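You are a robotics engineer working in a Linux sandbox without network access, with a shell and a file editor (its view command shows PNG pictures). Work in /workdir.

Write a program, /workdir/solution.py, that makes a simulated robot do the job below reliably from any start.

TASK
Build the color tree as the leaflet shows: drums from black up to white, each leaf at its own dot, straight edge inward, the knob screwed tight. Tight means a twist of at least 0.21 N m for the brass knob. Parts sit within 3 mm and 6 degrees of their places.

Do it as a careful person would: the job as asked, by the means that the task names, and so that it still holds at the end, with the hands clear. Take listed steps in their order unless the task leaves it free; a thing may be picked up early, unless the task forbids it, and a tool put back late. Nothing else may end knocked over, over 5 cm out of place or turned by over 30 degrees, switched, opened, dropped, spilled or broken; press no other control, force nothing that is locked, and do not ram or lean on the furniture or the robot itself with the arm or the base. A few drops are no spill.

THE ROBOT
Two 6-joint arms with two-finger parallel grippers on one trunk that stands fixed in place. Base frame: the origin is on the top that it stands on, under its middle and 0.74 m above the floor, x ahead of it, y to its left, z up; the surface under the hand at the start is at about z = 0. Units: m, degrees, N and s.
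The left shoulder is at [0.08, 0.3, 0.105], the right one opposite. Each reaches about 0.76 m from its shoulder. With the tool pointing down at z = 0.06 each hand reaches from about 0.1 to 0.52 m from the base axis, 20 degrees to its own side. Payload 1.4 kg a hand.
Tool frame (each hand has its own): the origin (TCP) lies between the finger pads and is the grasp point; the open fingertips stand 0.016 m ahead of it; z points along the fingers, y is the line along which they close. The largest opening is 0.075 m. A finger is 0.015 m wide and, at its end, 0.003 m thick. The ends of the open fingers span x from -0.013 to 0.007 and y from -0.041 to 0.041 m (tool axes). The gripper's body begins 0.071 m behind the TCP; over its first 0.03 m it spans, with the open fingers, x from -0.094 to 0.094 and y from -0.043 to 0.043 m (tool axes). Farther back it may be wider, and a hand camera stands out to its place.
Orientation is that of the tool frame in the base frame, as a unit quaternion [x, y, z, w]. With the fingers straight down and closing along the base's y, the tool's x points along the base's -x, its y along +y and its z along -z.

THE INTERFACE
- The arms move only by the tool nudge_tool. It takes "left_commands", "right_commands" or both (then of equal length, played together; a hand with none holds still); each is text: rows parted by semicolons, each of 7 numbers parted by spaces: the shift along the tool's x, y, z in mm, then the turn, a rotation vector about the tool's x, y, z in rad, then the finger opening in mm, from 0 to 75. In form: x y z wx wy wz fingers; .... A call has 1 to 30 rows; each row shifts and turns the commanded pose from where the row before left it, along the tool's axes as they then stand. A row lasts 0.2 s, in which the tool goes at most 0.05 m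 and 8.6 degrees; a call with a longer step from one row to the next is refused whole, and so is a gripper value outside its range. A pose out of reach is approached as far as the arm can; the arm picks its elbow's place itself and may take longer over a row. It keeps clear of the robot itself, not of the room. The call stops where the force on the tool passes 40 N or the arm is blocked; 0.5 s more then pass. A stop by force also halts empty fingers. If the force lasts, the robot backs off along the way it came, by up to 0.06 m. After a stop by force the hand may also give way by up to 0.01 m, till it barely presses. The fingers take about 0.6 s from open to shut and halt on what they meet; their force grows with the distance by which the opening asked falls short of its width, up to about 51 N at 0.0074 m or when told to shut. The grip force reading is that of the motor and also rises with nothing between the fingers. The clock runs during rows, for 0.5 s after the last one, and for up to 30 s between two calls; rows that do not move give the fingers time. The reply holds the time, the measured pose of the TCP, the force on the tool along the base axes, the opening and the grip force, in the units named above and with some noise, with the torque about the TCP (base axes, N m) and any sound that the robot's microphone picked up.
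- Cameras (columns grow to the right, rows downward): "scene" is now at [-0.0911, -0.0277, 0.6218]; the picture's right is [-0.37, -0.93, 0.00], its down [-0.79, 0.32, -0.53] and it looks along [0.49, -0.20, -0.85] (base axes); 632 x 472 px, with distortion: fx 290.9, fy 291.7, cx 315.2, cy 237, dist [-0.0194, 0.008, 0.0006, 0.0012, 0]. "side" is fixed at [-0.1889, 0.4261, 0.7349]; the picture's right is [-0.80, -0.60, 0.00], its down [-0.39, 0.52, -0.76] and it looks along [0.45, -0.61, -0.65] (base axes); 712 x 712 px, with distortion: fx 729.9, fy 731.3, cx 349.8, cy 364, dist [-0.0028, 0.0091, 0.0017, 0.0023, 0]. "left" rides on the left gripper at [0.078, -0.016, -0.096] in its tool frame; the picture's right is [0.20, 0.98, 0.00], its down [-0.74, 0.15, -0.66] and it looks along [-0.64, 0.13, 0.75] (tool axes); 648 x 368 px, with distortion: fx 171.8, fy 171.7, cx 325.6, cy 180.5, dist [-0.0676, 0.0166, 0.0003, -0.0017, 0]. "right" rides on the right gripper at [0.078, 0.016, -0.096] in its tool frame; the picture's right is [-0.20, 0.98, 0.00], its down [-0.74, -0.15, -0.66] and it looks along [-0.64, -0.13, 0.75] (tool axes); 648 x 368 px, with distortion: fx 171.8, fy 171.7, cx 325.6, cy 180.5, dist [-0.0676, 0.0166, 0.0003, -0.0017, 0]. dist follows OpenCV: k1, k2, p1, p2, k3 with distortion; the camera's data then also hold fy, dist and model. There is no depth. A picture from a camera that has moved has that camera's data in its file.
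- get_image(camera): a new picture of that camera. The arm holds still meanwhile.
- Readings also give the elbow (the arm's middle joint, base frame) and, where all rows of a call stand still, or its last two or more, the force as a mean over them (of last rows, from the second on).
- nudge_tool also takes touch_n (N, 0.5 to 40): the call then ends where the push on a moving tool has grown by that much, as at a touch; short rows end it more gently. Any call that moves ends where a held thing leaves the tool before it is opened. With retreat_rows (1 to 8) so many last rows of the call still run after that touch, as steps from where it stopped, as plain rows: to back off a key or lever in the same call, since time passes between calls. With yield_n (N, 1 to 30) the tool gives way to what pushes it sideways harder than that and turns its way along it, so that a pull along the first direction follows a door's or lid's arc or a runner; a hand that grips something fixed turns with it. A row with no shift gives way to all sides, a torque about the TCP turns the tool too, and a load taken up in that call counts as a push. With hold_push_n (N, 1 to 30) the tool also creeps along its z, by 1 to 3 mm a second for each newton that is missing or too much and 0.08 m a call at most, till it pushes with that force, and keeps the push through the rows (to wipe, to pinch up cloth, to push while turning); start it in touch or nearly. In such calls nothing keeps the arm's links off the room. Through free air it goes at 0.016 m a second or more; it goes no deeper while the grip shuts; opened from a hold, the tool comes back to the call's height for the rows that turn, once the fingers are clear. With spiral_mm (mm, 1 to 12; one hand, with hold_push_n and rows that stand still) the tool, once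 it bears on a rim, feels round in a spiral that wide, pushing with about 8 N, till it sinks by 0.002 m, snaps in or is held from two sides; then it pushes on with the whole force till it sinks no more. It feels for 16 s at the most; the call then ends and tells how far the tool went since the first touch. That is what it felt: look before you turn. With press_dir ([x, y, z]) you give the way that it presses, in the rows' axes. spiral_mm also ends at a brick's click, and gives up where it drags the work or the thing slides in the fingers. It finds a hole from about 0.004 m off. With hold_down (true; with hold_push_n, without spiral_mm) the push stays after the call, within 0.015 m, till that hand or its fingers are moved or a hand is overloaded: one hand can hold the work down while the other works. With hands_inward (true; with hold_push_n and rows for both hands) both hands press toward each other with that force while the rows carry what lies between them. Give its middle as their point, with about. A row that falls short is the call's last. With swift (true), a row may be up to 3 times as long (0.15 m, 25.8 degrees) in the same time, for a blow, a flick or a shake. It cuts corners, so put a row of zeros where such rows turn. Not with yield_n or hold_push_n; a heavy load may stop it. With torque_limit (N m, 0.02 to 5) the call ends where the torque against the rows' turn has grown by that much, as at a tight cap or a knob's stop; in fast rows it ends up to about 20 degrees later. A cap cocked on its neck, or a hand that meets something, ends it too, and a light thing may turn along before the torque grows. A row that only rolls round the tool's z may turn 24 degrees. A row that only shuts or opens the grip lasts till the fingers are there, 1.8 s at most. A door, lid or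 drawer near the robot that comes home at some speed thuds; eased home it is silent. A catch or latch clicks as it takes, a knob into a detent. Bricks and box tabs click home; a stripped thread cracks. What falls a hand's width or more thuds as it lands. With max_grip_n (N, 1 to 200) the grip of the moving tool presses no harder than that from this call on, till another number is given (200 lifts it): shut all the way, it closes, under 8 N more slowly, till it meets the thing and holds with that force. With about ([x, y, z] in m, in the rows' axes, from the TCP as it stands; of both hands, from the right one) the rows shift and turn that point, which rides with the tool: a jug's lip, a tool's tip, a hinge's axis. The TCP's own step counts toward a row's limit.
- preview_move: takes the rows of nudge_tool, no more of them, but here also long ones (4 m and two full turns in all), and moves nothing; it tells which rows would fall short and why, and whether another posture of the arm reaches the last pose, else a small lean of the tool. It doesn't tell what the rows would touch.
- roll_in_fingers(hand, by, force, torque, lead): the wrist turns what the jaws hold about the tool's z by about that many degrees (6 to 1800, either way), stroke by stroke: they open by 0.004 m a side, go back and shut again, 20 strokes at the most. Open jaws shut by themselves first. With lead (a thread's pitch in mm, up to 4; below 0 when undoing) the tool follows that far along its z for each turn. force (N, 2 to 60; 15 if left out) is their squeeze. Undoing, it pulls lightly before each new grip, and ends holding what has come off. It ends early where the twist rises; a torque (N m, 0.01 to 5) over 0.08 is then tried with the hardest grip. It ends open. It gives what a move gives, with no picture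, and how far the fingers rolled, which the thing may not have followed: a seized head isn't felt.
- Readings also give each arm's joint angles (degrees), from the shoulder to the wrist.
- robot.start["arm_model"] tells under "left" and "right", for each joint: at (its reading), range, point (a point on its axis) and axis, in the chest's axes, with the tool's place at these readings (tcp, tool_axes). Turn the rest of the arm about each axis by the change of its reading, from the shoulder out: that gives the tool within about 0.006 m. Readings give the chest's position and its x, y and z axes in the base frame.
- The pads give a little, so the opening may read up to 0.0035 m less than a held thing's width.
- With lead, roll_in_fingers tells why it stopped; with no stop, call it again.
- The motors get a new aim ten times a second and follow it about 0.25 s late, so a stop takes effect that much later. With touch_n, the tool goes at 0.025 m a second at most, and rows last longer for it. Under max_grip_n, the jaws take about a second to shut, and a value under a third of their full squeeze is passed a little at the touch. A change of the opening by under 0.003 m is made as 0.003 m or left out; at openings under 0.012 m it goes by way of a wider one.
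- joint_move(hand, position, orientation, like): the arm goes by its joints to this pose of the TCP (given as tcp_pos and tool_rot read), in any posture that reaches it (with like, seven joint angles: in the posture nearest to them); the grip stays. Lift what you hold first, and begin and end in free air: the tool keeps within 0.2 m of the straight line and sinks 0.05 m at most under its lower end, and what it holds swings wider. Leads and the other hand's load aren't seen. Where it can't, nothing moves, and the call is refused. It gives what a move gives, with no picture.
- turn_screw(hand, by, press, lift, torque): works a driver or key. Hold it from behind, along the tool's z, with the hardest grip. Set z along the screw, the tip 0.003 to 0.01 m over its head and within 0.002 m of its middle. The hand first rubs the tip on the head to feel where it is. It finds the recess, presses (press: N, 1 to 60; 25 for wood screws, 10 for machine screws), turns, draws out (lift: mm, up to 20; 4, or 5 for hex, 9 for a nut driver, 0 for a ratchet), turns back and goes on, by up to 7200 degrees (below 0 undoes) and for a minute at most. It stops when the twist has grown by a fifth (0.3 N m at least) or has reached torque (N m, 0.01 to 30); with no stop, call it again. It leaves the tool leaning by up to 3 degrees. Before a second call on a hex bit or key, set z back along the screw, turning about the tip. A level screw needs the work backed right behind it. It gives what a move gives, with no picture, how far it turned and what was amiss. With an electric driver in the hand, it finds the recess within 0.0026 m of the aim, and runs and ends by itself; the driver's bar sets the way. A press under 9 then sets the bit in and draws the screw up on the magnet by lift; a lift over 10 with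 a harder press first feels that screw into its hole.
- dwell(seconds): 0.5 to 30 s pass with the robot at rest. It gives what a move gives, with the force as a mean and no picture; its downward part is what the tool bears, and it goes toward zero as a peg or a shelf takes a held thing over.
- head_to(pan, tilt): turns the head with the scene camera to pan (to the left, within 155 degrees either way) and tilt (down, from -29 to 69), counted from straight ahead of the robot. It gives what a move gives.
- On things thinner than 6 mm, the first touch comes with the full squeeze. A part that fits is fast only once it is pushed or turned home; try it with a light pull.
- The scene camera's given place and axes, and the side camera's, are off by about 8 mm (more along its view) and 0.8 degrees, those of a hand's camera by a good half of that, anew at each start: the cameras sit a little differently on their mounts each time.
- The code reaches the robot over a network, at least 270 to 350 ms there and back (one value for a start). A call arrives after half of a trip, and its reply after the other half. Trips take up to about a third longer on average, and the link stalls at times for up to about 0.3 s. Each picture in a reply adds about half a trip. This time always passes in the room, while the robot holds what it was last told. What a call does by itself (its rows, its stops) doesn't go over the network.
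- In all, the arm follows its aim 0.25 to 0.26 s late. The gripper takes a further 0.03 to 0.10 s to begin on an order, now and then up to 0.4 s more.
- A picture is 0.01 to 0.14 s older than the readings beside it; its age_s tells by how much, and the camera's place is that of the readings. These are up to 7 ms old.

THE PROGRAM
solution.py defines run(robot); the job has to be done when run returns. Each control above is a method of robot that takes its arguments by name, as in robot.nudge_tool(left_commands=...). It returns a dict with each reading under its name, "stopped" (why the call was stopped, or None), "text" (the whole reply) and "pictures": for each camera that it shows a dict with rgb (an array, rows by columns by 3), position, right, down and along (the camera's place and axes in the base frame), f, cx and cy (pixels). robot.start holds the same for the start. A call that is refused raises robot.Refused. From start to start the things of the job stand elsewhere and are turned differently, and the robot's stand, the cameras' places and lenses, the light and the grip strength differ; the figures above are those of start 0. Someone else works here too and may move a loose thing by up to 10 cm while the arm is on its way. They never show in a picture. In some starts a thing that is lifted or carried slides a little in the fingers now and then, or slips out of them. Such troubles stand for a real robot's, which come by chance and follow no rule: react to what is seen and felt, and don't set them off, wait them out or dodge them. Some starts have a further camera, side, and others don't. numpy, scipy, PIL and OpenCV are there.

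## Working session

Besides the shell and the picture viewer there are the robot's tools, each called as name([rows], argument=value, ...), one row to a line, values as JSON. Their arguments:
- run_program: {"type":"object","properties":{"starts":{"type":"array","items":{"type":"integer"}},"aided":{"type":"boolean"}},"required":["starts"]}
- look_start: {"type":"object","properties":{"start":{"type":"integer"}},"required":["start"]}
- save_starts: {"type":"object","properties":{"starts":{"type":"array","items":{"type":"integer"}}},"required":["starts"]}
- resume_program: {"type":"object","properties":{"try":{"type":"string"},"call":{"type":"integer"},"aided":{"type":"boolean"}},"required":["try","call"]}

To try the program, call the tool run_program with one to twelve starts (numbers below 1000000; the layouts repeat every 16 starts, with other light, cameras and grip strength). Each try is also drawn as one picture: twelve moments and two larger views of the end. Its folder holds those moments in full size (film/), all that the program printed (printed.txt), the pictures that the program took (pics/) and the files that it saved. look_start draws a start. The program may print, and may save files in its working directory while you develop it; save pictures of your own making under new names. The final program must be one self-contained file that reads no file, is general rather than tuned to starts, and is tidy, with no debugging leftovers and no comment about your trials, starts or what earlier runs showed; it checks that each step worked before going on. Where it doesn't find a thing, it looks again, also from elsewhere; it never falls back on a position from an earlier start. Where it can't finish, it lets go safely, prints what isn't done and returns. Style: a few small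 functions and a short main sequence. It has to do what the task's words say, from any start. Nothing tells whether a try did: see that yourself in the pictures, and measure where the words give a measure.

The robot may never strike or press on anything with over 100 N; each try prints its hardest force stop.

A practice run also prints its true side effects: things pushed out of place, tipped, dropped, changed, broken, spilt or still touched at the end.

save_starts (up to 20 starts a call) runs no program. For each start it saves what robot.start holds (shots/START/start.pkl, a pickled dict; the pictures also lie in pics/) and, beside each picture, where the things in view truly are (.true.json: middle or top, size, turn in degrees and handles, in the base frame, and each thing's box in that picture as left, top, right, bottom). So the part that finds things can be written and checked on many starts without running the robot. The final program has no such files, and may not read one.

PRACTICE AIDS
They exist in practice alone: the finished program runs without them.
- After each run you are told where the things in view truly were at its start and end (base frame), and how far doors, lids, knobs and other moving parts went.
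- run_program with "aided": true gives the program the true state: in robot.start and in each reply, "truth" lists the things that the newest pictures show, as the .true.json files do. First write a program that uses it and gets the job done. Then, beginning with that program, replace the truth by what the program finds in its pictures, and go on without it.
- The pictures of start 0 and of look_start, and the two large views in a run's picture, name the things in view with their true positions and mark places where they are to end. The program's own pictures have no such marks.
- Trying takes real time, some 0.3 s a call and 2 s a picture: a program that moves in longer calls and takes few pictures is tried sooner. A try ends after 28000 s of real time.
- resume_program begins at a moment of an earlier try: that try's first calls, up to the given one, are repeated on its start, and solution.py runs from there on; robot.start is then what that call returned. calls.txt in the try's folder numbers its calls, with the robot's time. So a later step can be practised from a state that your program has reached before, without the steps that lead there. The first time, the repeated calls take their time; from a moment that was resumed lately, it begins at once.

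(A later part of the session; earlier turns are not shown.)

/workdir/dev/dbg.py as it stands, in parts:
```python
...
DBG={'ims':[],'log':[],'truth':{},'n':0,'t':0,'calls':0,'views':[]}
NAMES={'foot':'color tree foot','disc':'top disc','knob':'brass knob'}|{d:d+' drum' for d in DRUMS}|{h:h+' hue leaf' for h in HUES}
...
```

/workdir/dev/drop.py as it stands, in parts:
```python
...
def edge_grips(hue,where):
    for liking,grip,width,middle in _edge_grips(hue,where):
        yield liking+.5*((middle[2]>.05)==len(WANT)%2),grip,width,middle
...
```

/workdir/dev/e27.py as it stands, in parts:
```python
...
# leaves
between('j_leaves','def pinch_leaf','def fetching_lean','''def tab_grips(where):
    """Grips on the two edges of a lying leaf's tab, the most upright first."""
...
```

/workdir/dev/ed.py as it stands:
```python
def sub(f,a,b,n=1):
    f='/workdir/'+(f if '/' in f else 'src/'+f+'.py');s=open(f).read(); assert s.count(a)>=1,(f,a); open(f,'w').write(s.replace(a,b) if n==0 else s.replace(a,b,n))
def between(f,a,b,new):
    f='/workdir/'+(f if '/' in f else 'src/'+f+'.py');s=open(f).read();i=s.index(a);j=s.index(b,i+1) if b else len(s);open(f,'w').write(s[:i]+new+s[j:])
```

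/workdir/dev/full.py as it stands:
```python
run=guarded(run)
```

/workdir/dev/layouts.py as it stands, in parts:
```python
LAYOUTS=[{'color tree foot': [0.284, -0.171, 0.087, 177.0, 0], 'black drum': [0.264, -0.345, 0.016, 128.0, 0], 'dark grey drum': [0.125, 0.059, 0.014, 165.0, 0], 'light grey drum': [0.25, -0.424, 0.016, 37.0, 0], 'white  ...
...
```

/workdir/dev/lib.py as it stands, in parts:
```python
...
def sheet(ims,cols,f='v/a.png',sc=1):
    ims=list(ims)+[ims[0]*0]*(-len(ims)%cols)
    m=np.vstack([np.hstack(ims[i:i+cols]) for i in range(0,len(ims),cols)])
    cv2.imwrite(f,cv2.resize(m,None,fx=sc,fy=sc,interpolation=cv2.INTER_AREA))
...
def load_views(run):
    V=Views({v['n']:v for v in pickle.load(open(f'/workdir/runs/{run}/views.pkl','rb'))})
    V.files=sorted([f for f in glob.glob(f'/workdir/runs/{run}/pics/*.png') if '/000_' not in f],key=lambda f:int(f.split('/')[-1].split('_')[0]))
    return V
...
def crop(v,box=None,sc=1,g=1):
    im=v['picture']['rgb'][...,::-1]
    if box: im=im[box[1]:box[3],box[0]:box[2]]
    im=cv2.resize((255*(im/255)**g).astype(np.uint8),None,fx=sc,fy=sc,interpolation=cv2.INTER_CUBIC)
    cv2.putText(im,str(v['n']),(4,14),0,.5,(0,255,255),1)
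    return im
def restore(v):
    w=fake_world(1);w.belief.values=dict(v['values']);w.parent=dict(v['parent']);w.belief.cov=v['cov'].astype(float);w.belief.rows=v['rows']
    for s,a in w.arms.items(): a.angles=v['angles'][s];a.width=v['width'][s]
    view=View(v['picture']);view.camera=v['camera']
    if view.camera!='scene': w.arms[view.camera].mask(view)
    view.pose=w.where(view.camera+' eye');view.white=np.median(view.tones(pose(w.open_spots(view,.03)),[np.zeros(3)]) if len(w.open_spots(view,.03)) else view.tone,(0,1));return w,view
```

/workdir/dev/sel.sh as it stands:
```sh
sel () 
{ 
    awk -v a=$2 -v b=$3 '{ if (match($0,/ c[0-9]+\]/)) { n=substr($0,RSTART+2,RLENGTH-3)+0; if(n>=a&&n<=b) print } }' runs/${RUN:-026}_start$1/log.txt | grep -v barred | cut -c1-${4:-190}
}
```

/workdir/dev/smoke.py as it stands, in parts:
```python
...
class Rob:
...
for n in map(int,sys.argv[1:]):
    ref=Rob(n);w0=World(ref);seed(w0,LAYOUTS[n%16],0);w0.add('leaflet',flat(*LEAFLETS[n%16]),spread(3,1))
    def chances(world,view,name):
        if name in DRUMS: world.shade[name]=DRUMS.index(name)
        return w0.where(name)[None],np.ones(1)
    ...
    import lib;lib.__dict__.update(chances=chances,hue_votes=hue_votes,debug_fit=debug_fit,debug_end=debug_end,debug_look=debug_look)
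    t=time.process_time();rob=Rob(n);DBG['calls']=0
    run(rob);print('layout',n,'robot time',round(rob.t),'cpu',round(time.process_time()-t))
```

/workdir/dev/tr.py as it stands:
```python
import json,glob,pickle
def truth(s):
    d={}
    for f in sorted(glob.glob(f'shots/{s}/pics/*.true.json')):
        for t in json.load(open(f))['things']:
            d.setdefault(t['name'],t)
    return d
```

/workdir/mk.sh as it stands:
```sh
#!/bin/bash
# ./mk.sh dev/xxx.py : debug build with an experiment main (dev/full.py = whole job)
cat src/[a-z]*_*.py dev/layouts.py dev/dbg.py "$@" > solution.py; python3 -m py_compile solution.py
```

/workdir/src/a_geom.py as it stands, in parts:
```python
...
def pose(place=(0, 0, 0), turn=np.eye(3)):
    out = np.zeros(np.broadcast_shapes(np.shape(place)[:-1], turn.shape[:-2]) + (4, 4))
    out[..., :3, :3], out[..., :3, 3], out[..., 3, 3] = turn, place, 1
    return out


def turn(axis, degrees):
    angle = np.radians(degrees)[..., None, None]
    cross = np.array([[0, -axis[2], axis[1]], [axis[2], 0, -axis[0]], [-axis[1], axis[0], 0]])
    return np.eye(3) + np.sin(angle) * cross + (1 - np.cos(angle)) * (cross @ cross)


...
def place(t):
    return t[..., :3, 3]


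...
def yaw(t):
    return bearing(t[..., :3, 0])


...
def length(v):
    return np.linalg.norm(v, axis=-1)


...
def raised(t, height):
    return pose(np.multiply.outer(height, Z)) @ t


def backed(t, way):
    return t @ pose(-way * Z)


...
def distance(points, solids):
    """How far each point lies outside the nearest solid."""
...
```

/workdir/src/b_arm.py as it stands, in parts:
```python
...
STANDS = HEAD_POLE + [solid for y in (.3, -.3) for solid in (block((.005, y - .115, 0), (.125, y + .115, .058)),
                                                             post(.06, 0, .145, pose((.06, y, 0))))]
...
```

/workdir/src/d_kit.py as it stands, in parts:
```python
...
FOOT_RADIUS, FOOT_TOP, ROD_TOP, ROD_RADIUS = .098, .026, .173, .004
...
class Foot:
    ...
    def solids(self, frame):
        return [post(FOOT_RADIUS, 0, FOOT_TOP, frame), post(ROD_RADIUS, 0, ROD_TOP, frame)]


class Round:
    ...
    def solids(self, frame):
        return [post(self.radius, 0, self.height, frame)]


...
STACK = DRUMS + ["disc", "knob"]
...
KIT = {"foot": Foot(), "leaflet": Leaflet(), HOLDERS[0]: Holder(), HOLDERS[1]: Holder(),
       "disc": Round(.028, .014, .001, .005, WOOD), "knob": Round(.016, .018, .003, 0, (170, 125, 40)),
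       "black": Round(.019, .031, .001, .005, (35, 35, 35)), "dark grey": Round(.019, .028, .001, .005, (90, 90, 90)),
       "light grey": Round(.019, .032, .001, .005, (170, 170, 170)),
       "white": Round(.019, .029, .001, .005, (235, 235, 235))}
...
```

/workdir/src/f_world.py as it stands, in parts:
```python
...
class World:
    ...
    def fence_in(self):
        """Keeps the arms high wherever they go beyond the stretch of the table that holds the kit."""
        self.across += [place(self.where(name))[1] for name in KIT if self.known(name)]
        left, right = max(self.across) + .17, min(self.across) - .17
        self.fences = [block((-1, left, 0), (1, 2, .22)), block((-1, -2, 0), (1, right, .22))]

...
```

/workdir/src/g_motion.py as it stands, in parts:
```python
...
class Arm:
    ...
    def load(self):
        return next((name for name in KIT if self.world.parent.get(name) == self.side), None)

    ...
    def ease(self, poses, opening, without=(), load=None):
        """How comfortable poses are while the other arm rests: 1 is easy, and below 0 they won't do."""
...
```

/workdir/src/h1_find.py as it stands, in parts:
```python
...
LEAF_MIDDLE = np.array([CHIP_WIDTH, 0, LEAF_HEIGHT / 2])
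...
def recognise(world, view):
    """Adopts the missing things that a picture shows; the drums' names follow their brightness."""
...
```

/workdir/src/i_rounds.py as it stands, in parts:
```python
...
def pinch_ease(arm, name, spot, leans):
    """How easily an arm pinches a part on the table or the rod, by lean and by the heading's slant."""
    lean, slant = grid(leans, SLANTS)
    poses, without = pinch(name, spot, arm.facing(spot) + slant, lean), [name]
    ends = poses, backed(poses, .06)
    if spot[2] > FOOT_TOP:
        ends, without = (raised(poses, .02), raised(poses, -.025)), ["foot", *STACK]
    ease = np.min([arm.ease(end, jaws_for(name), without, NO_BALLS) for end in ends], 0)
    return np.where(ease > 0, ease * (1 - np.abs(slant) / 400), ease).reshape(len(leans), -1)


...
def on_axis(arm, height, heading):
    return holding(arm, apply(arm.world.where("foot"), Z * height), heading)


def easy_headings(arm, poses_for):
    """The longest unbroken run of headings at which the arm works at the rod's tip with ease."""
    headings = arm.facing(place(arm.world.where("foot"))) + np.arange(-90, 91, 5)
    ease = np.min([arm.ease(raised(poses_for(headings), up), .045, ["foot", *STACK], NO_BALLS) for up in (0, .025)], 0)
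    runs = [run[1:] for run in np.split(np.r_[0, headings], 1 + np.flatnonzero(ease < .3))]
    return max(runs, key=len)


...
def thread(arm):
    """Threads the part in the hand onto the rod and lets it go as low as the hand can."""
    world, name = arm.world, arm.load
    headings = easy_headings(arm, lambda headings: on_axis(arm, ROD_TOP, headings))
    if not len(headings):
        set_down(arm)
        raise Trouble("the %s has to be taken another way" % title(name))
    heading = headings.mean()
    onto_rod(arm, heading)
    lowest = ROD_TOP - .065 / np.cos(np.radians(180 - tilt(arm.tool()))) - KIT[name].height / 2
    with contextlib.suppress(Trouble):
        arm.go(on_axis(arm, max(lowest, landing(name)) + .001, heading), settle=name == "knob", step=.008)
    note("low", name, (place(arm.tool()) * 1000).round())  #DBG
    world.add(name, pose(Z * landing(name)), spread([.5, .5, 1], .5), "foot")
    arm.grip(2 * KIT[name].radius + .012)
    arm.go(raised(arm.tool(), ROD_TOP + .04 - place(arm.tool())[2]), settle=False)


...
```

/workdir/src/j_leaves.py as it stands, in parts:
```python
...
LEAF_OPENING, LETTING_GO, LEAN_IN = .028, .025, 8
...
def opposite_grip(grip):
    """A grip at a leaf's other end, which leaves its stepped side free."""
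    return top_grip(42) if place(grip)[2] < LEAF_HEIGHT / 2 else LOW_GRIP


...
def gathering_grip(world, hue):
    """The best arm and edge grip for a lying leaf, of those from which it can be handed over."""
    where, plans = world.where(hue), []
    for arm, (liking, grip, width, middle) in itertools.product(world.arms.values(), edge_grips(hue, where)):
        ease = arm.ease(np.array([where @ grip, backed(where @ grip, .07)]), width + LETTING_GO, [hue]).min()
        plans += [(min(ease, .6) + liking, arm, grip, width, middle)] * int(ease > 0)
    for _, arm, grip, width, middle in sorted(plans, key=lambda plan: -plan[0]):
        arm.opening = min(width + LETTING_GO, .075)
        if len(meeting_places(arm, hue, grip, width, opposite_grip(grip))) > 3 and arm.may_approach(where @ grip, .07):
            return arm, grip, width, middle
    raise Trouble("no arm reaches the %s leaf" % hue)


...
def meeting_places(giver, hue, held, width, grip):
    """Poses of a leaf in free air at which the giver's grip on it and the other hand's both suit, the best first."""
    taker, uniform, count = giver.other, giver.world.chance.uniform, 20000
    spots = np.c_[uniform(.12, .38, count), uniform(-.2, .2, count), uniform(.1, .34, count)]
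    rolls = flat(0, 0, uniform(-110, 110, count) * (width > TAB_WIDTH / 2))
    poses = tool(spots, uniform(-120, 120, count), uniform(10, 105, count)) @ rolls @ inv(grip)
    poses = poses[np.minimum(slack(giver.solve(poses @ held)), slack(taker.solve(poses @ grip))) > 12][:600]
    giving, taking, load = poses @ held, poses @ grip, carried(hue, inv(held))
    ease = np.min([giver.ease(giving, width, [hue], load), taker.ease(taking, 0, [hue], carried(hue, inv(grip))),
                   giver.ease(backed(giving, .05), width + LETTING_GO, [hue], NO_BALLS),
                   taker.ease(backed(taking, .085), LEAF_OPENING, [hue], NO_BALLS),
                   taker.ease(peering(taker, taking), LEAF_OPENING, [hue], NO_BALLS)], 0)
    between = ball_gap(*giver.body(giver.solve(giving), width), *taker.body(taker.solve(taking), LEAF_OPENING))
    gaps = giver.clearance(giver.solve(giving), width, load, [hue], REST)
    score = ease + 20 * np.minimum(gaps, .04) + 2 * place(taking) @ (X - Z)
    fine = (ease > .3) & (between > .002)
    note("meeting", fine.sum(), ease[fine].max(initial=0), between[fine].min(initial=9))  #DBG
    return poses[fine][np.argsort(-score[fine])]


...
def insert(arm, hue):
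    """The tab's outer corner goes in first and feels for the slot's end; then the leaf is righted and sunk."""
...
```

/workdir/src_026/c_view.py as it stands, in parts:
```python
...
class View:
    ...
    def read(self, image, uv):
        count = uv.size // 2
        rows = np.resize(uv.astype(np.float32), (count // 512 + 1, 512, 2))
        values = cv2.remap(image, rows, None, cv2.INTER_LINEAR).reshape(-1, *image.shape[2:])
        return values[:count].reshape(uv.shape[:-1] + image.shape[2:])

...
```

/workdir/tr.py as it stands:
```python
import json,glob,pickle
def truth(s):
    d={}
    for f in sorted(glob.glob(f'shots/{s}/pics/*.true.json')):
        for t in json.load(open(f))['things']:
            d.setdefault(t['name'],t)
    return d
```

run_program(starts=[2,7,10,14], aided=true)

```text
start 2: the program ran to its end; ended at 252 s after 97 calls; force stops 0; side effects: none; picture: runs/029_start2/film.png
truly, at the start (base frame, m): color tree foot middle [0.401, -0.156, 0.087], turned 179.0 degrees; black drum middle [0.2, -0.158, 0.016], turned -107.0 degrees; dark grey drum middle [0.168, 0.097, 0.014], turned 144.0 degrees; light grey drum middle [0.24, -0.275, 0.016], turned -3.0 degrees; white drum middle [0.2, -0.039, 0.015], turned -178.0 degrees; green hue leaf middle [0.401, 0.142, 0.075], turned 8.0 degrees; red hue leaf middle [0.408, 0.096, 0.076], turned 8.0 degrees; purple hue leaf middle [0.414, 0.051, 0.076], turned 8.0 degrees; yellow hue leaf middle [0.421, 0.005, 0.075], turned 8.0 degrees; blue hue leaf middle [0.378, -0.362, 0.076], turned -2.0 degrees; pink hue leaf middle [0.376, -0.408, 0.075], turned -2.0 degrees; orange hue leaf middle [0.374, -0.454, 0.075], turned -2.0 degrees; teal hue leaf middle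 [0.361, -0.499, 0.075], turned -2.0 degrees; top disc middle [0.177, 0.209, 0.007], turned 155.0 degrees; brass knob middle [0.219, -0.423, 0.009], turned -82.0 degrees; leaf holder middle [0.39, 0.071, 0.012], turned -82.0 degrees
truly, at the end (base frame, m): color tree foot middle [0.401, -0.156, 0.087], turned 179.0 degrees; black drum middle [0.2, -0.158, 0.016], turned -107.0 degrees; dark grey drum middle [0.168, 0.097, 0.014], turned 144.0 degrees; light grey drum middle [0.24, -0.275, 0.016], turned -3.0 degrees; white drum middle [0.2, -0.039, 0.015], turned -178.0 degrees; green hue leaf middle [0.401, 0.142, 0.075], turned 8.0 degrees; red hue leaf middle [0.408, 0.096, 0.076], turned 8.0 degrees; purple hue leaf middle [0.414, 0.051, 0.076], turned 8.0 degrees; yellow hue leaf middle [0.421, 0.005, 0.075], turned 8.0 degrees; blue hue leaf middle [0.377, -0.362, 0.076], turned -2.0 degrees; pink hue leaf middle [0.52, -0.083, 0.023], turned 17.0 degrees; orange hue leaf middle [0.374, -0.454, 0.075], turned -2.0 degrees; teal hue leaf middle [0.361, -0.499, 0.075], turned -2.0 degrees; top disc middle [0.177, 0.209, 0.007], turned 155.0 degrees; brass knob middle [0.219, -0.423, 0.009], turned -82.0 degrees; set square middle [0.069, 0.669, 0.187], turned 104.0 degrees
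[142s c47]   ! right ['heard: thud'] None
[155s c50] gather pink left 0.124 [445.1 271.9  17.8] 1.307
[216s c79] relayed pink
[250s c91] TROUBLE no arm reaches the pink leaf
[250s c91] TROUBLE no arm reaches the pink leaf
[250s c91] TROUBLE no arm reaches the pink leaf
[250s c91] TROUBLE no arm reaches the pink leaf
[250s c91] TROUBLE no arm reaches the pink leaf
[250s c91] TROUBLE no arm reaches the pink leaf
[250s c91] ue)
<run_path>.Trouble: no arm reaches the pink leaf

During handling of the above exception, another exception occurred:

Traceback (most recent call last):
  File "solution.py", line 2089, in run
    try: f(robot)
         ~^^^^^^^
  File "solution.py", line 2155, in run
    persist(world,cycle,hue)
    ~~~~~~~^^^^^^^^^^^^^^^^^
  File "solution.py", line 1941, in persist
    raise Defeat(trouble)
<run_path>.Defeat: no arm reaches the pink leaf

start 7: the program ran to its end; ended at 744 s after 283 calls; force stops 0; side effects: none; picture: runs/029_start7/film.png
truly, at the start (base frame, m): color tree foot middle [0.294, -0.16, 0.087], turned -176.0 degrees; black drum middle [0.294, -0.411, 0.016], turned 91.0 degrees; dark grey drum middle [0.255, 0.068, 0.014], turned 175.0 degrees; light grey drum middle [0.282, -0.307, 0.016], turned -97.0 degrees; white drum middle [0.184, -0.009, 0.015], turned 32.0 degrees; green hue leaf middle [0.415, 0.155, 0.075], turned 16.0 degrees; red hue leaf middle [0.427, 0.111, 0.076], turned 16.0 degrees; purple hue leaf middle [0.44, 0.067, 0.076], turned 16.0 degrees; yellow hue leaf middle [0.453, 0.023, 0.075], turned 16.0 degrees; blue hue leaf middle [0.423, -0.348, 0.076], turned 14.0 degrees; pink hue leaf middle [0.434, -0.392, 0.075], turned 14.0 degrees; orange hue leaf middle [0.445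, -0.437, 0.075], turned 14.0 degrees; teal hue leaf middle [0.446, -0.484, 0.075], turned 14.0 degrees; top disc middle [0.223, 0.202, 0.007], turned -86.0 degrees; brass knob middle [0.14, -0.479, 0.009], turned -39.0 degrees; leaf holder middle [0.413, 0.083, 0.012], turned -74.0 degrees
truly, at the end (base frame, m): color tree foot middle [0.294, -0.16, 0.087], turned -176.0 degrees; black drum middle [0.294, -0.411, 0.016], turned 91.0 degrees; dark grey drum middle [0.238, 0.067, 0.014], turned -171.0 degrees; light grey drum middle [0.326, -0.271, 0.016], turned -55.0 degrees; white drum middle [0.184, -0.009, 0.015], turned 32.0 degrees; green hue leaf middle [0.415, 0.155, 0.075], turned 16.0 degrees; red hue leaf middle [0.427, 0.111, 0.076], turned 16.0 degrees; purple hue leaf middle [0.438, 0.072, 0.076], turned 16.0 degrees; yellow hue leaf middle [0.453, 0.023, 0.075], turned 16.0 degrees; blue hue leaf middle [0.423, -0.348, 0.076], turned 14.0 degrees; pink hue leaf middle [0.288, -0.313, 0.023], turned -23.0 degrees; orange hue leaf middle [0.445, -0.437, 0.075], turned 14.0 degrees; teal hue leaf middle [0.288, 0.153, 0.002], turned -10.0 degrees; top disc middle [0.235, 0.209, 0.007], turned -101.0 degrees; brass knob middle [0.14, -0.479, 0.009], turned -39.0 degrees; set square middle [0.069, 0.669, 0.187], turned 104.0 degrees
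[165s c51] gather teal left 0.003 [223.2 285.6  12.1] 3.005
[171s c53] TROUBLE the teal leaf is not where it was
[171s c55] gather teal left 0.124 [215.2 260.9  28.3] 21.740
[237s c83] relayed teal
[240s c84]   ! right ['heard: thud, thud'] None
[251s c88] gather teal left 0.003 [315.1  15.5  40.3] 2.359
[272s c97] TROUBLE the fingers missed the teal leaf
[275s c100] gather teal left 0.003 [327.5  27.8  12.6] 30.877
[341s c129] relayed teal
[355s c135] gather teal right 0.003 [ 187.3 -347.5   35. ] 14.881
[420s c163] relayed teal
[461s c180] outer
[525s c204] gather pink left 0.003 [144.8 103.5  19.7] 8.245
[590s c234] relayed pink
[743s c272] robot)
         ~^^^^^^^
  File "solution.py", line 2155, in run
    persist(world,cycle,hue)
    ~~~~~~~^^^^^^^^^^^^^^^^^
  File "solution.py", line 1935, in persist
    search(world, needs, views_nearest_first(world))
    ~~~~~~^^^^^^^^^^^^^^^^^^^^^^^^^^^^^^^^^^^^^^^^^^
  File "solution.py", line 1280, in search
    raise Defeat("cannot find the " + ", ".join(title(name) for name in missing(world)))
<run_path>.Defeat: cannot find the pink leaf

start 10: the program ran to its end; ended at 231 s after 90 calls; force stops 0; side effects: none; picture: runs/029_start10/film.png
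truly, at the start (base frame, m): color tree foot middle [0.24, -0.192, 0.087], turned -89.0 degrees; black drum middle [0.187, -0.469, 0.016], turned 73.0 degrees; dark grey drum middle [0.182, 0.069, 0.014], turned -104.0 degrees; light grey drum middle [0.255, -0.528, 0.016], turned -169.0 degrees; white drum middle [0.104, -0.016, 0.015], turned 113.0 degrees; green hue leaf middle [0.333, 0.138, 0.075], turned -11.0 degrees; red hue leaf middle [0.324, 0.093, 0.076], turned -11.0 degrees; purple hue leaf middle [0.315, 0.048, 0.076], turned -11.0 degrees; yellow hue leaf middle [0.306, 0.003, 0.075], turned -11.0 degrees; blue hue leaf middle [0.404, -0.348, 0.076], turned 1.0 degrees; pink hue leaf middle [0.405, -0.394, 0.075], turned 1.0 degrees; orange hue leaf middle [0.405, -0.44, 0.075], turned 1.0 degrees; teal hue leaf middle [0.396, -0.487, 0.075], turned 1.0 degrees; top disc middle [0.107, 0.163, 0.007], turned -59.0 degrees; brass knob middle [0.386, -0.561, 0.009], turned -95.0 degrees; leaf holder middle [0.299, 0.075, 0.012], turned -101.0 degrees
truly, at the end (base frame, m): color tree foot middle [0.24, -0.192, 0.087], turned -89.0 degrees; black drum middle [0.187, -0.469, 0.016], turned 73.0 degrees; dark grey drum middle [0.182, 0.069, 0.014], turned -104.0 degrees; light grey drum middle [0.255, -0.528, 0.016], turned -169.0 degrees; white drum middle [0.104, -0.016, 0.015], turned 113.0 degrees; green hue leaf middle [0.332, 0.134, 0.075], turned -11.0 degrees; red hue leaf middle [0.324, 0.093, 0.076], turned -11.0 degrees; purple hue leaf middle [0.315, 0.048, 0.076], turned -11.0 degrees; yellow hue leaf middle [0.306, 0.003, 0.075], turned -11.0 degrees; blue hue leaf middle [0.404, -0.348, 0.076], turned 1.0 degrees; pink hue leaf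 middle [0.405, -0.394, 0.075], turned 1.0 degrees; orange hue leaf middle [0.313, 0.211, 0.002], turned -62.0 degrees; teal hue leaf middle [0.396, -0.487, 0.075], turned 1.0 degrees; top disc middle [0.107, 0.163, 0.007], turned -59.0 degrees; brass knob middle [0.386, -0.561, 0.009], turned -95.0 degrees; leaf holder middle [0.299, 0.075, 0.012], turned -101.0 degrees
[88s c24] TROUBLE the foot is not where it was
[151s c52] gather orange right 0.003 [ 203.5 -364.1   22.5] 26.334
[219s c82] relayed orange
[229s c87] TROUBLE no arm reaches the orange leaf
[229s c87] TROUBLE no arm reaches the orange leaf
[229s c87] TROUBLE no arm reaches the orange leaf
[229s c87] TROUBLE no arm reaches the orange leaf
[229s c87] TROUBLE no arm reaches the orange leaf
[229s c87] TROUBLE no arm reaches the orange leaf
[229s c87] <run_path>.Trouble: no arm reaches the orange leaf

During handling of the above exception, another exception occurred:

Traceback (most recent call last):
  File "solution.py", line 2089, in run
    try: f(robot)
         ~^^^^^^^
  File "solution.py", line 2155, in run
    persist(world,cycle,hue)
    ~~~~~~~^^^^^^^^^^^^^^^^^
  File "solution.py", line 1941, in persist
    raise Defeat(trouble)
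<run_path>.Defeat: no arm reaches the orange leaf

start 14: the program ran to its end; ended at 569 s after 242 calls; force stops 0; side effects: none; picture: runs/029_start14/film.png
truly, at the start (base frame, m): color tree foot middle [0.304, 0.154, 0.087], turned 89.0 degrees; black drum middle [0.246, -0.038, 0.016], turned -165.0 degrees; dark grey drum middle [0.167, 0.356, 0.014], turned 23.0 degrees; light grey drum middle [0.192, -0.183, 0.016], turned 11.0 degrees; white drum middle [0.24, 0.376, 0.015], turned -30.0 degrees; green hue leaf middle [0.403, 0.454, 0.075], turned 6.0 degrees; red hue leaf middle [0.408, 0.408, 0.076], turned 6.0 degrees; purple hue leaf middle [0.413, 0.362, 0.076], turned 6.0 degrees; yellow hue leaf middle [0.418, 0.317, 0.075], turned 6.0 degrees; blue hue leaf middle [0.385, -0.048, 0.076], turned -13.0 degrees; pink hue leaf middle [0.375, -0.093, 0.075], turned -13.0 degrees; orange hue leaf middle [0.365, -0.138, 0.075], turned -13.0 degrees; teal hue leaf middle [0.344, -0.18, 0.075], turned -13.0 degrees; top disc middle [-0.004, 0.461, 0.007], turned 28.0 degrees; brass knob middle [0.213, -0.25, 0.009], turned -15.0 degrees; leaf holder middle [0.39, 0.383, 0.012], turned -84.0 degrees
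truly, at the end (base frame, m): color tree foot middle [0.304, 0.154, 0.087], turned 89.0 degrees; black drum middle [0.246, -0.038, 0.016], turned -165.0 degrees; dark grey drum middle [0.167, 0.356, 0.014], turned 23.0 degrees; light grey drum middle [0.192, -0.183, 0.016], turned 11.0 degrees; white drum middle [0.24, 0.376, 0.015], turned -30.0 degrees; green hue leaf middle [0.178, 0.08, 0.002], turned -19.0 degrees; red hue leaf middle [0.408, 0.408, 0.076], turned 6.0 degrees; purple hue leaf middle [0.413, 0.362, 0.076], turned 6.0 degrees; yellow hue leaf middle [0.418, 0.317, 0.075], turned 6.0 degrees; blue hue leaf middle [0.385, -0.048, 0.076], turned -13.0 degrees; pink hue leaf middle [0.375, -0.093, 0.075], turned -13.0 degrees; orange hue leaf middle [0.364, -0.138, 0.075], turned -13.0 degrees; teal hue leaf middle [0.229, 0.025, 0.016], turned -50.0 degrees; top disc middle [-0.004, 0.461, 0.007], turned 28.0 degrees; brass knob middle [0.213, -0.25, 0.009], turned -15.0 degrees; leaf holder middle [0.349, -0.111, 0.012], turned -103.0 degrees
[177s c58] gather green left 0.003 [157.6  49.7  19.5] 6.305
[245s c88] relayed green
[252s c93] gather green right 0.124 [  26.1 -113.7   17.6] 2.043
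[325s c123] relayed green
[328s c124]   ! left ['heard: thud'] None
[330s c127] gather green left 0.124 [445.1  55.8  12.9] 13.120
[395s c156] relayed green
[432s c172] outer
[499s c198] gather teal left 0.003 [187.7 444.3  16.2] 3.681
[560s c227] relayed teal
[568s c232] TROUBLE no arm reaches the teal leaf
[568s c232] TROUBLE no arm reaches the teal leaf
[568s c232] TROUBLE no arm reaches the teal leaf
[568s c232] TROUBLE no arm reaches the teal leaf
[568s c232] TROUBLE no arm reaches the teal leaf
[568s c232] TROUBLE no arm reaches the teal leaf
[568s c232] ue)
<run_path>.Trouble: no arm reaches the teal leaf

During handling of the above exception, another exception occurred:

Traceback (most recent call last):
  File "solution.py", line 2089, in run
    try: f(robot)
         ~^^^^^^^
  File "solution.py", line 2155, in run
    persist(world,cycle,hue)
    ~~~~~~~^^^^^^^^^^^^^^^^^
  File "solution.py", line 1941, in persist
    raise Defeat(trouble)
<run_path>.Defeat: no arm reaches the teal leaf
```

```bash
cd /workdir && cat > dev/t66.py <<'EOF'
from lib import *
ims=[]
for run,hue in (('029_start10','orange'),('029_start14','teal'),('029_start2','pink'),('029_start7','pink')):
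    V=load_views(run);n=max(k for k in V.keys() if V.get(k)['camera']=='scene');v=V[n];ims.append(crop(v,sc=1.4))
    w,view=restore(v);view.truth=v['truth'];w.fence_in()
    if hue not in w.parent: recognise(w,view)
    if hue not in w.parent: continue
    where=w.where(hue);print(run,place(where@pose(LEAF_MIDDLE)).round(3),yaw(where).round(),where[2,:3].round(2))
    for a in w.arms.values():
        print(a.side,[f"{a.ease(np.array([where@g,backed(where@g,.07)]),wd+LETTING_GO,[hue]).min():.1f}" for l,g,wd,m in edge_grips(hue,where)])
sheet(ims,2)
EOF
python3 dev/t66.py | head -30; . dev/sel.sh; RUN=029 sel 10 82 90 170 | grep -v "^\[[0-9]*s c[0-9]*\]      " | head -20
```

```text
029_start10 [0.3  0.23 0.  ] -62.0 [ 0.01 -1.   -0.03]
left ['-0.4', '-0.3', '-0.5', '0.0', '-0.4', '-0.1', '-0.3', '-0.8', '-0.2', '-1.8', '-0.1', '-2.6', '-0.4', '-1.1', '0.7', '-1.6', '1.0', '-2.0', '1.0', '-2.6', '1.0', '-3.2', '1.0', '-3.7']
right ['-10.4', '-1.6', '-7.9', '-1.7', '-5.4', '-2.8', '-2.9', '-5.3', '-1.0', '-7.9', '-0.1', '-10.6', '-16.5', '-2.5', '-13.4', '-3.8', '-10.2', '-6.7', '-7.4', '-9.9', '-4.9', '-13.1', '-2.9', '-16.4']
029_start14 [0.22 0.03 0.01] -51.0 [-0.02 -0.98  0.18]
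left ['-0.1', '-0.3', '-0.1', '-0.1', '-0.1', '-0.1', '-0.1', '-0.1', '-0.8', '-0.1', '-1.7', '-0.2', '-0.7', '-0.4', '-0.4', '-0.4', '-0.3', '-0.3', '-0.4', '-0.3', '-0.4', '-0.3', '-0.5', '-0.4']
right ['-0.1', '-2.1', '-0.1', '-2.3', '-0.1', '-2.6', '-0.1', '-3.0', '-0.1', '-3.5', '-0.2', '-4.0', '-3.6', '-3.7', '-0.4', '-3.7', '-0.3', '-3.8', '-0.4', '-4.0', '-0.4', '-4.3', '-0.5', '-4.6']
029_start2 [0.47 0.09 0.02] -86.0 [-0.31  0.92  0.24]
left ['-15.3', '-3.1', '-13.0', '-5.1', '-10.5', '-7.8', '-7.9', '-10.5', '-5.2', '-13.0', '-2.5', '-15.5', '-10.5', '-1.9', '-8.8', '-2.8', '-7.0', '-5.3', '-5.2', '-7.2', '-3.2', '-9.2', '-1.5', '-11.0']
right ['-16.4', '-2.6', '-13.0', '-3.1', '-9.6', '-6.2', '-6.6', '-9.6', '-4.1', '-13.1', '-2.1', '-16.6', '-10.2', '-1.9', '-7.4', '-2.5', '-4.7', '-3.1', '-2.0', '-4.9', '-1.4', '-7.8', '-1.5', '-10.7']
[219s c82] relayed orange
[229s c86]   find orange -0.22 next -9.00 [ 568.6 -592.5    1.6] -45.000
[229s c87]   find orange 0.31 next -9.00 [237.3 215.2   2. ] -60.000
[229s c87]   fit #62 36 s orange 0.55/82  inn [-3.  -1.   0.  -2.1  2.  -0.4]  vs truth [-57.4 -30.3  67. ] [-92.   -0.3  -0.3] tilt 90
[229s c87] meeting 0 0.000 9.000
[229s c87] meeting 1 0.321 0.059
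[229s c87] meeting 0 0.000 9.000
[229s c87] meeting 3 0.522 0.094
[229s c87] meeting 0 0.000 9.000
[229s c87] meeting 0 0.000 9.000
[229s c87] TROUBLE no arm reaches the orange leaf
[229s c87] meeting 0 0.000 9.000
[229s c87] meeting 0 0.000 9.000
[229s c87] meeting 0 0.000 9.000
[229s c87] meeting 0 0.000 9.000
[229s c87] meeting 0 0.000 9.000
[229s c87] meeting 0 0.000 9.000
[229s c87] TROUBLE no arm reaches the orange leaf
[229s c87] meeting 1 0.489 0.061
[229s c87] meeting 0 0.000 9.000
```

View /workdir/v/a.png

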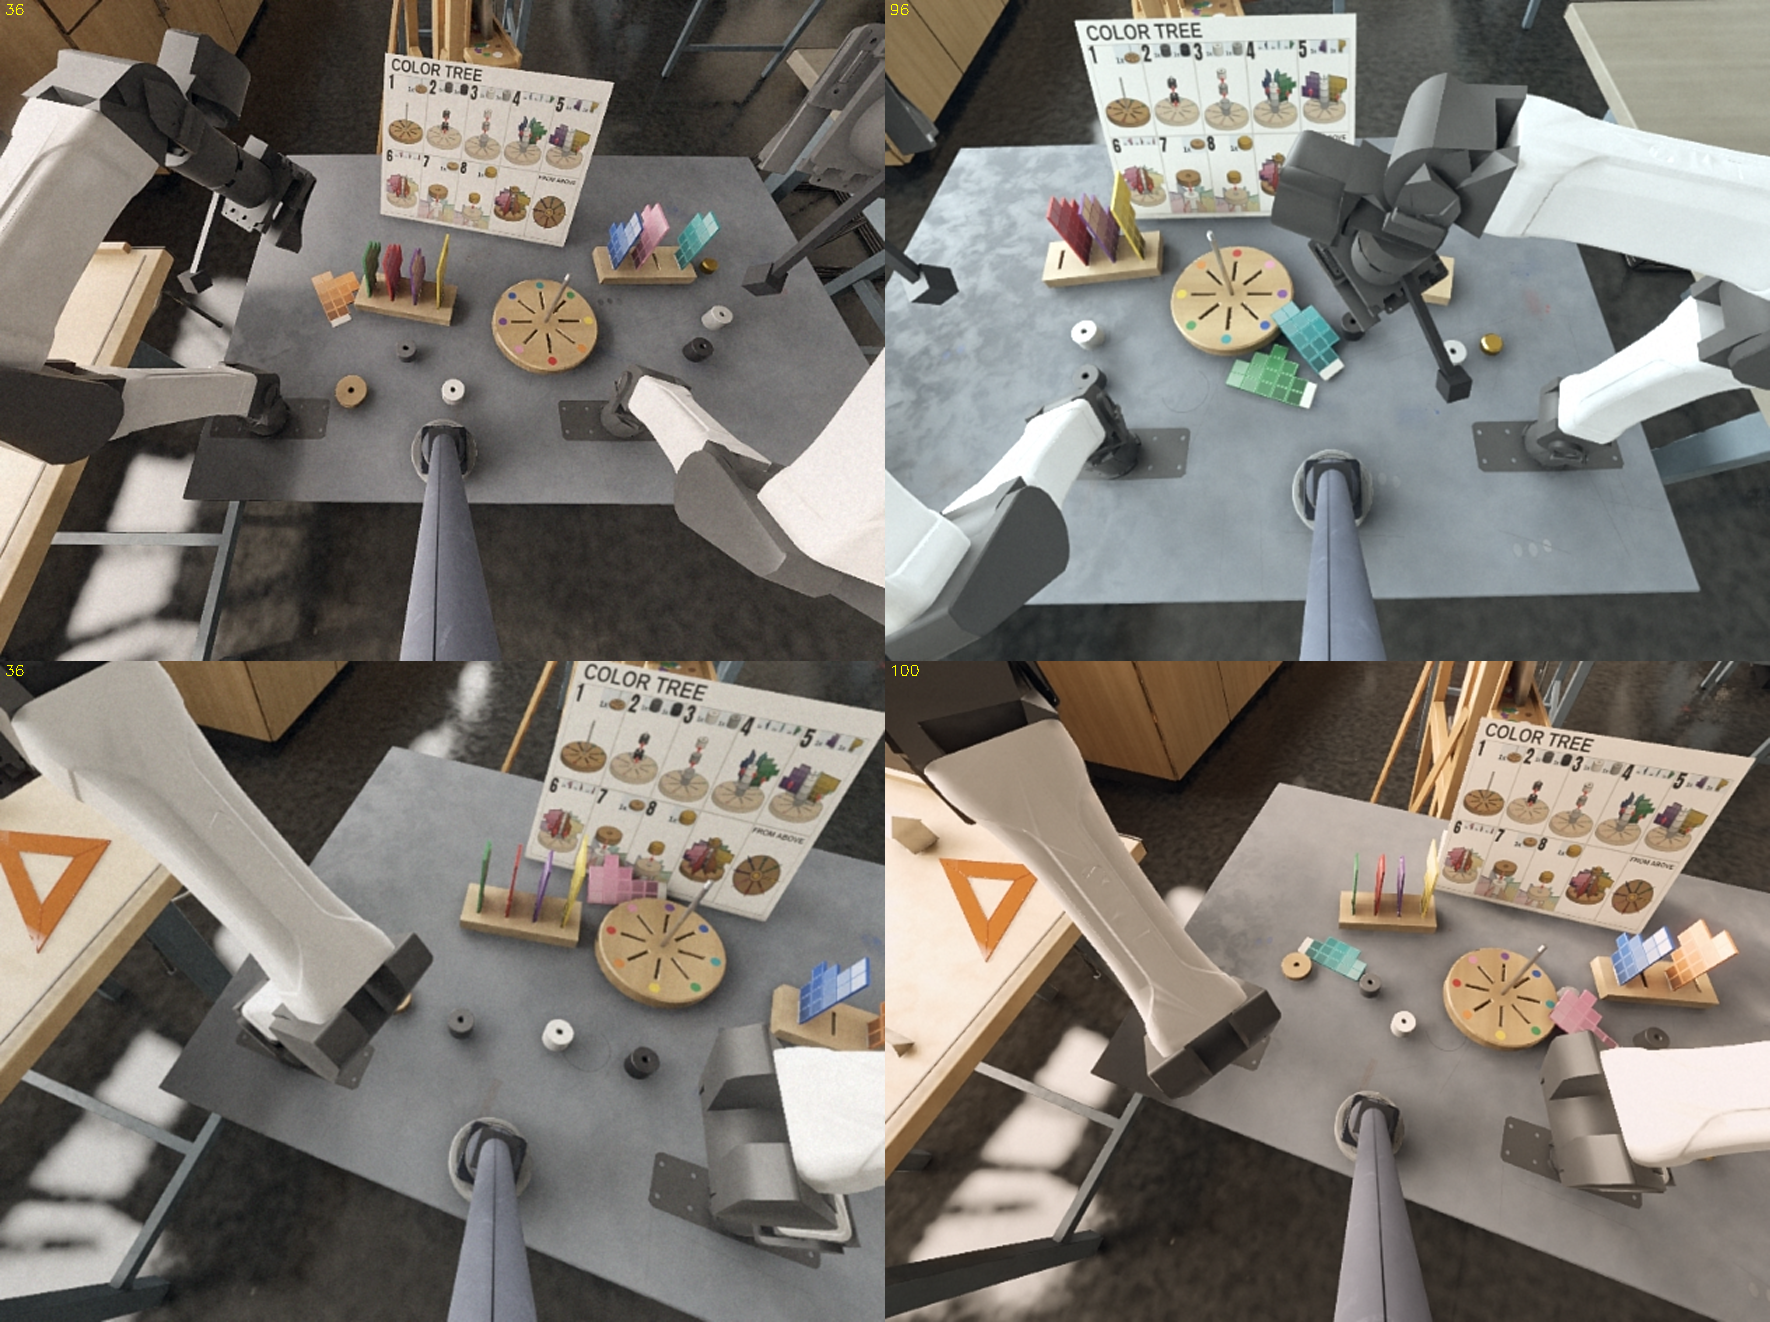

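```bash
cd /workdir/dev && python3 - <<'EOF'
from ed import *
sub('j_leaves','giver.world.chance.uniform, 20000','giver.world.chance.uniform, 50000')
sub('j_leaves','opposite_grip(grip))) > 3','opposite_grip(grip))) > 1')
EOF
cd ..; (timeout 500 python3 dev/smoke.py 10 2>&1 | tail -2 | cut -c1-200) & timeout 500 python3 dev/smoke.py 3 2>&1 | tail -2 | cut -c1-200; wait; ./mk.sh dev/full.py; cp -r src src_030
```

```text
Not done: the disc is not in its place; the knob is not in its place; the knob is not tight
layout 3 robot time 1503 cpu 61
The colour tree is built.
layout 10 robot time 1932 cpu 65
```

```bash
cd /workdir; timeout 500 python3 dev/smoke.py 3 2>&1 | tail -22 | cut -c1-200
```

```text
[147s c54] aside dark grey ('left', -77, np.int64(10))
[227s c89] aside light grey ('right', 85, np.int64(-15))
[1369s c560] TROUBLE the disc has to be taken another way
[1394s c573] TROUBLE the disc has to be taken another way
[1420s c586] TROUBLE the disc has to be taken another way
[1446s c599] TROUBLE the disc has to be taken another way
[1472s c612] TROUBLE the disc has to be taken another way
[1498s c625] TROUBLE the disc has to be taken another way
Giving up: the disc has to be taken another way
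Not done: the disc is not in its place; the knob is not in its place; the knob is not tight
layout 3 robot time 1503 cpu 56
```

```bash
cd /workdir; diff src_026/i_rounds.py src/i_rounds.py; cat > /tmp/p.py <<'EOF'
import re
s=open('/workdir/dev/smoke.py').read()
s=s.replace("    run(rob);","    run(rob);open('/tmp/smoke_log.txt','w').write('\\n'.join(DBG['log']));")
open('/workdir/dev/smoke.py','w').write(s)
EOF
python3 /tmp/p.py; timeout 500 python3 dev/smoke.py 3 > /dev/null 2>&1; grep -n "carry\|TROUBLE\|aside" /tmp/smoke_log.txt | tail -20
```

```text
94,99c94,96
<     arm.grip(0)
<     note("grip", name, arm.width, mm(inv(grip()) @ arm.tool()))  #DBG
<     if abs(arm.width - 2 * KIT[name].radius + .0015) > .003:
<         world.forget(name)
<         raise Trouble("the fingers missed the " + title(name))
<     world.fasten(name, arm.side, spread([1.5, 1.5, .5], 1))
---
>     facing_hand = flat(0, 0, heading - yaw(world.where(name)))
>     world.belief.redefine(name, lambda get: get(name) @ facing_hand)
>     arm.take_hold(name, 2 * KIT[name].radius)
107c104
<     spots = place(flat(*grid(np.arange(.14, .36, .03), np.arange(-.33, .34, .03))))
---
>     spots = place(flat(*grid(np.arange(.14, .39, .03), np.arange(min(world.across), max(world.across), .03))))
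111c108
<         poses = holding(arm, spot + .001 * Z, arm.facing(spot) + np.array([0, 20, -20, 40, -40, 60, -60]))
---
>         poses = holding(arm, spot + .001 * Z, arm.facing(spot) + SLANTS[np.argsort(np.abs(SLANTS))])
149,152d145
< def height_on_rod(world, name):
<     return place(world.between("foot", name)())[2]
< 
< 
166c159
<         world.belief.loosen(name, spread(2, 2))
---
>         arm.allow_slide(2)
174c167,168
<         if height_on_rod(world, name) < ROD_TOP - .003:
---
>         spot = place(world.between("foot", name)())
>         if spot[2] < ROD_TOP - .003 and length(spot[:2]) < .006:
189c183,186
<     heading = headings.mean() if len(headings) else arm.facing(place(world.where("foot")))
---
>     if not len(headings):
>         set_down(arm)
>         raise Trouble("the %s has to be taken another way" % title(name))
>     heading = headings.mean()
49:[95s c33] carry black 0.835 right 20 74.797
74:[147s c54] carry dark grey 1.920 left 10 -76.626
75:[147s c54] aside dark grey ('left', -77, np.int64(10))
92:[183s c69] carry dark grey 1.783 right 30 99.748
116:[227s c89] carry light grey 2.237 right -15 85.069
117:[227s c89] aside light grey ('right', 85, np.int64(-15))
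134:[263s c104] carry light grey 1.817 left 25 -120.085
158:[309s c124] carry white 1.055 left 45 -152.140
632:[1331s c545] carry disc 1.340 left 20 47.414
648:[1369s c560] TROUBLE the disc has to be taken another way
649:[1369s c560] carry disc 1.340 left 20 -105.062
663:[1394s c573] TROUBLE the disc has to be taken another way
664:[1394s c573] carry disc 1.340 left 20 -105.062
678:[1420s c586] TROUBLE the disc has to be taken another way
679:[1420s c586] carry disc 1.340 left 20 -105.062
693:[1446s c599] TROUBLE the disc has to be taken another way
694:[1446s c599] carry disc 1.340 left 20 -105.062
708:[1472s c612] TROUBLE the disc has to be taken another way
709:[1472s c612] carry disc 1.340 left 20 -105.062
723:[1498s c625] TROUBLE the disc has to be taken another way
```

```bash
cd /workdir/dev && python3 - <<'EOF'
from ed import *
sub('i_rounds','(raised(poses, .02), raised(poses, -.025))','(raised(poses, .025), raised(poses, -.025))')
sub('i_rounds','def easy_headings(arm, poses_for):','def easy_headings(arm, poses_for, least=.3):')
sub('i_rounds','1 + np.flatnonzero(ease < .3))','1 + np.flatnonzero(ease < np.clip(ease.max() / 2, least, .3)))')
sub('i_rounds','lambda headings: on_axis(arm, ROD_TOP, headings))','lambda headings: on_axis(arm, ROD_TOP, headings), -.1)')
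EOF
cd ..; cat > /tmp/sm.sh <<'EOF'
for n in "$@"; do timeout 500 python3 dev/smoke.py $n 2>&1 | grep -v "tight\|aside" | tail -4 | cut -c1-200; done
EOF
bash /tmp/sm.sh 3 0 1 2 4 5 6 7 > /tmp/s1.txt & bash /tmp/sm.sh 8 9 11 12 13 14 15 > /tmp/s2.txt; wait; cat /tmp/s1.txt /tmp/s2.txt
```

```text
The colour tree is built.
layout 3 robot time 1885 cpu 68
The colour tree is built.
layout 0 robot time 1799 cpu 59
The colour tree is built.
layout 1 robot time 1763 cpu 59
The colour tree is built.
layout 2 robot time 1713 cpu 57
The colour tree is built.
layout 4 robot time 1740 cpu 57
The colour tree is built.
layout 5 robot time 1781 cpu 57
The colour tree is built.
layout 6 robot time 1753 cpu 57
The colour tree is built.
layout 7 robot time 1791 cpu 54
The colour tree is built.
layout 8 robot time 1832 cpu 63
The colour tree is built.
layout 9 robot time 1744 cpu 61
The colour tree is built.
layout 11 robot time 1766 cpu 58
The colour tree is built.
layout 12 robot time 1812 cpu 61
The colour tree is built.
layout 13 robot time 1863 cpu 64
The colour tree is built.
layout 14 robot time 1759 cpu 56
The colour tree is built.
layout 15 robot time 1952 cpu 72
```

```bash
cd /workdir; grep -h "color tree foot middle" runs/02[3-9]_start*/*.txt 2>/dev/null | head -3 | cut -c1-200; ls runs/026_start80 | head -20; python3 - <<'EOF'
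import sys;sys.path.insert(0,'dev')
from lib import *
# how did the other worker move things? compare first truth vs later truth before we touch
for run in sorted(glob.glob('runs/019_start*')+glob.glob('runs/02[3-9]_start*')):
    try: V=pickle.load(open(run+'/views.pkl','rb'))
    except Exception: continue
    lay=LAYOUTS[int(run.split('start')[1])%16];seen={}
    for v in V:
        for n in ['foot',*STACK]:
            t=v['truth'].get(NAMES[n])
            if not t or n in seen: continue
            if n!='foot' and v['parent'].get(n): seen[n]=1;continue
            d=np.array(t[:2])-lay[NAMES[n]][:2]
            if length(d)>.025 and (n!='foot' or v['n']<60) and t[2]<.1: seen[n]=1;print(run[5:],n,v['n'],np.array(lay[NAMES[n]][:2]),d.round(3),length(d).round(3))
EOF
```

```text
calls.txt
film
film.png
fits00.jpg
fits01.jpg
fits02.jpg
fits03.jpg
fits04.jpg
fits05.jpg
fits06.jpg
fits07.jpg
fits08.jpg
fits09.jpg
fits10.jpg
fits11.jpg
fits12.jpg
fits13.jpg
fits14.jpg
fits15.jpg
fits16.jpg
019_start1 foot 58 [0.36 0.02] [-0.02  0.02] 0.026
019_start4 black 15 [ 0.2  -0.19] [-0.06 -0.08] 0.099
019_start7 black 18 [ 0.29 -0.41] [ 0.05 -0.05] 0.069
023_start76 black 15 [ 0.22 -0.38] [-0.02 -0.06] 0.065
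025_start64 dark grey 25 [0.12 0.06] [-0.08  0.03] 0.09
025_start74 light grey 29 [ 0.26 -0.53] [0.01 0.09] 0.086
026_start80 dark grey 22 [0.12 0.06] [-0.03  0.06] 0.072
026_start90 black 15 [ 0.19 -0.47] [-0.06  0.05] 0.08
026_start94 disc 187 [-0.    0.46] [0.06 0.01] 0.061
027_start1 foot 2 [0.36 0.02] [-0.08  0.02] 0.079
028_start2 foot 2 [ 0.4  -0.16] [-0.07  0.03] 0.075
029_start7 light grey 55 [ 0.28 -0.31] [0.03 0.03] 0.045
```

```bash
cd /workdir; python3 - <<'EOF'
s=open('dev/smoke.py').read()
s=s.replace("    def chances(world,view,name):","""    if n>=16:
        rng=np.random.default_rng(n)
        for name in ['foot']*(n%3>0)+list(rng.choice(STACK,2,replace=False)):
            for _ in range(200):
                T=pose(turn(Z,rng.uniform(0,360))@X*rng.uniform(.05,.1))@w0.where(name)
                if distance(place(T)+.01*Z,w0.solids([name])+STANDS)>(FOOT_RADIUS if name=='foot' else KIT[name].radius)+.015: print('moved',name,place(w0.where(name))[:2].round(2),place(T)[:2].round(2));w0.belief.values[name]=T;break
    def chances(world,view,name):""")
s=s.replace("ref=Rob(n)","ref=Rob(n%16)").replace("rob=Rob(n)","rob=Rob(n%16)")
open('dev/smoke.py','w').write(s)
EOF
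./mk.sh dev/full.py; rm -rf src_030; cp -r src src_030
nohup nice -n 19 bash -c 'for n in $(seq 16 79); do timeout 900 python3 dev/smoke.py $n 2>&1 | grep -v "tight" | tail -12 | cut -c1-160; done' > /tmp/fuzz.txt 2>&1 &
sleep 100; cat /tmp/fuzz.txt
```

```text
moved foot [ 0.28 -0.17] [ 0.34 -0.13]
moved light grey [ 0.25 -0.42] [ 0.21 -0.46]
moved white [ 0.23 -0.03] [0.26 0.05]
[771s c311] TROUBLE no arm can set the yellow leaf
[775s c313] TROUBLE no arm can set the yellow leaf
[775s c313] TROUBLE no arm can set the yellow leaf
[775s c313] TROUBLE no arm can set the yellow leaf
[775s c313] TROUBLE no arm can set the yellow leaf
[775s c313] TROUBLE no arm can set the yellow leaf
Giving up: no arm can set the yellow leaf
layout 16 robot time 782 cpu 29
moved foot [0.36 0.02] [ 0.3 -0. ]
moved knob [ 0.31 -0.17] [ 0.31 -0.22]
moved white [0.19 0.12] [0.11 0.09]
[201s c78] aside light grey ('right', 4, np.int64(-10))
The colour tree is built.
layout 17 robot time 1854 cpu 58
moved light grey [ 0.24 -0.28] [ 0.23 -0.22]
moved disc [0.18 0.21] [0.25 0.19]
The colour tree is built.
layout 18 robot time 1714 cpu 55
```

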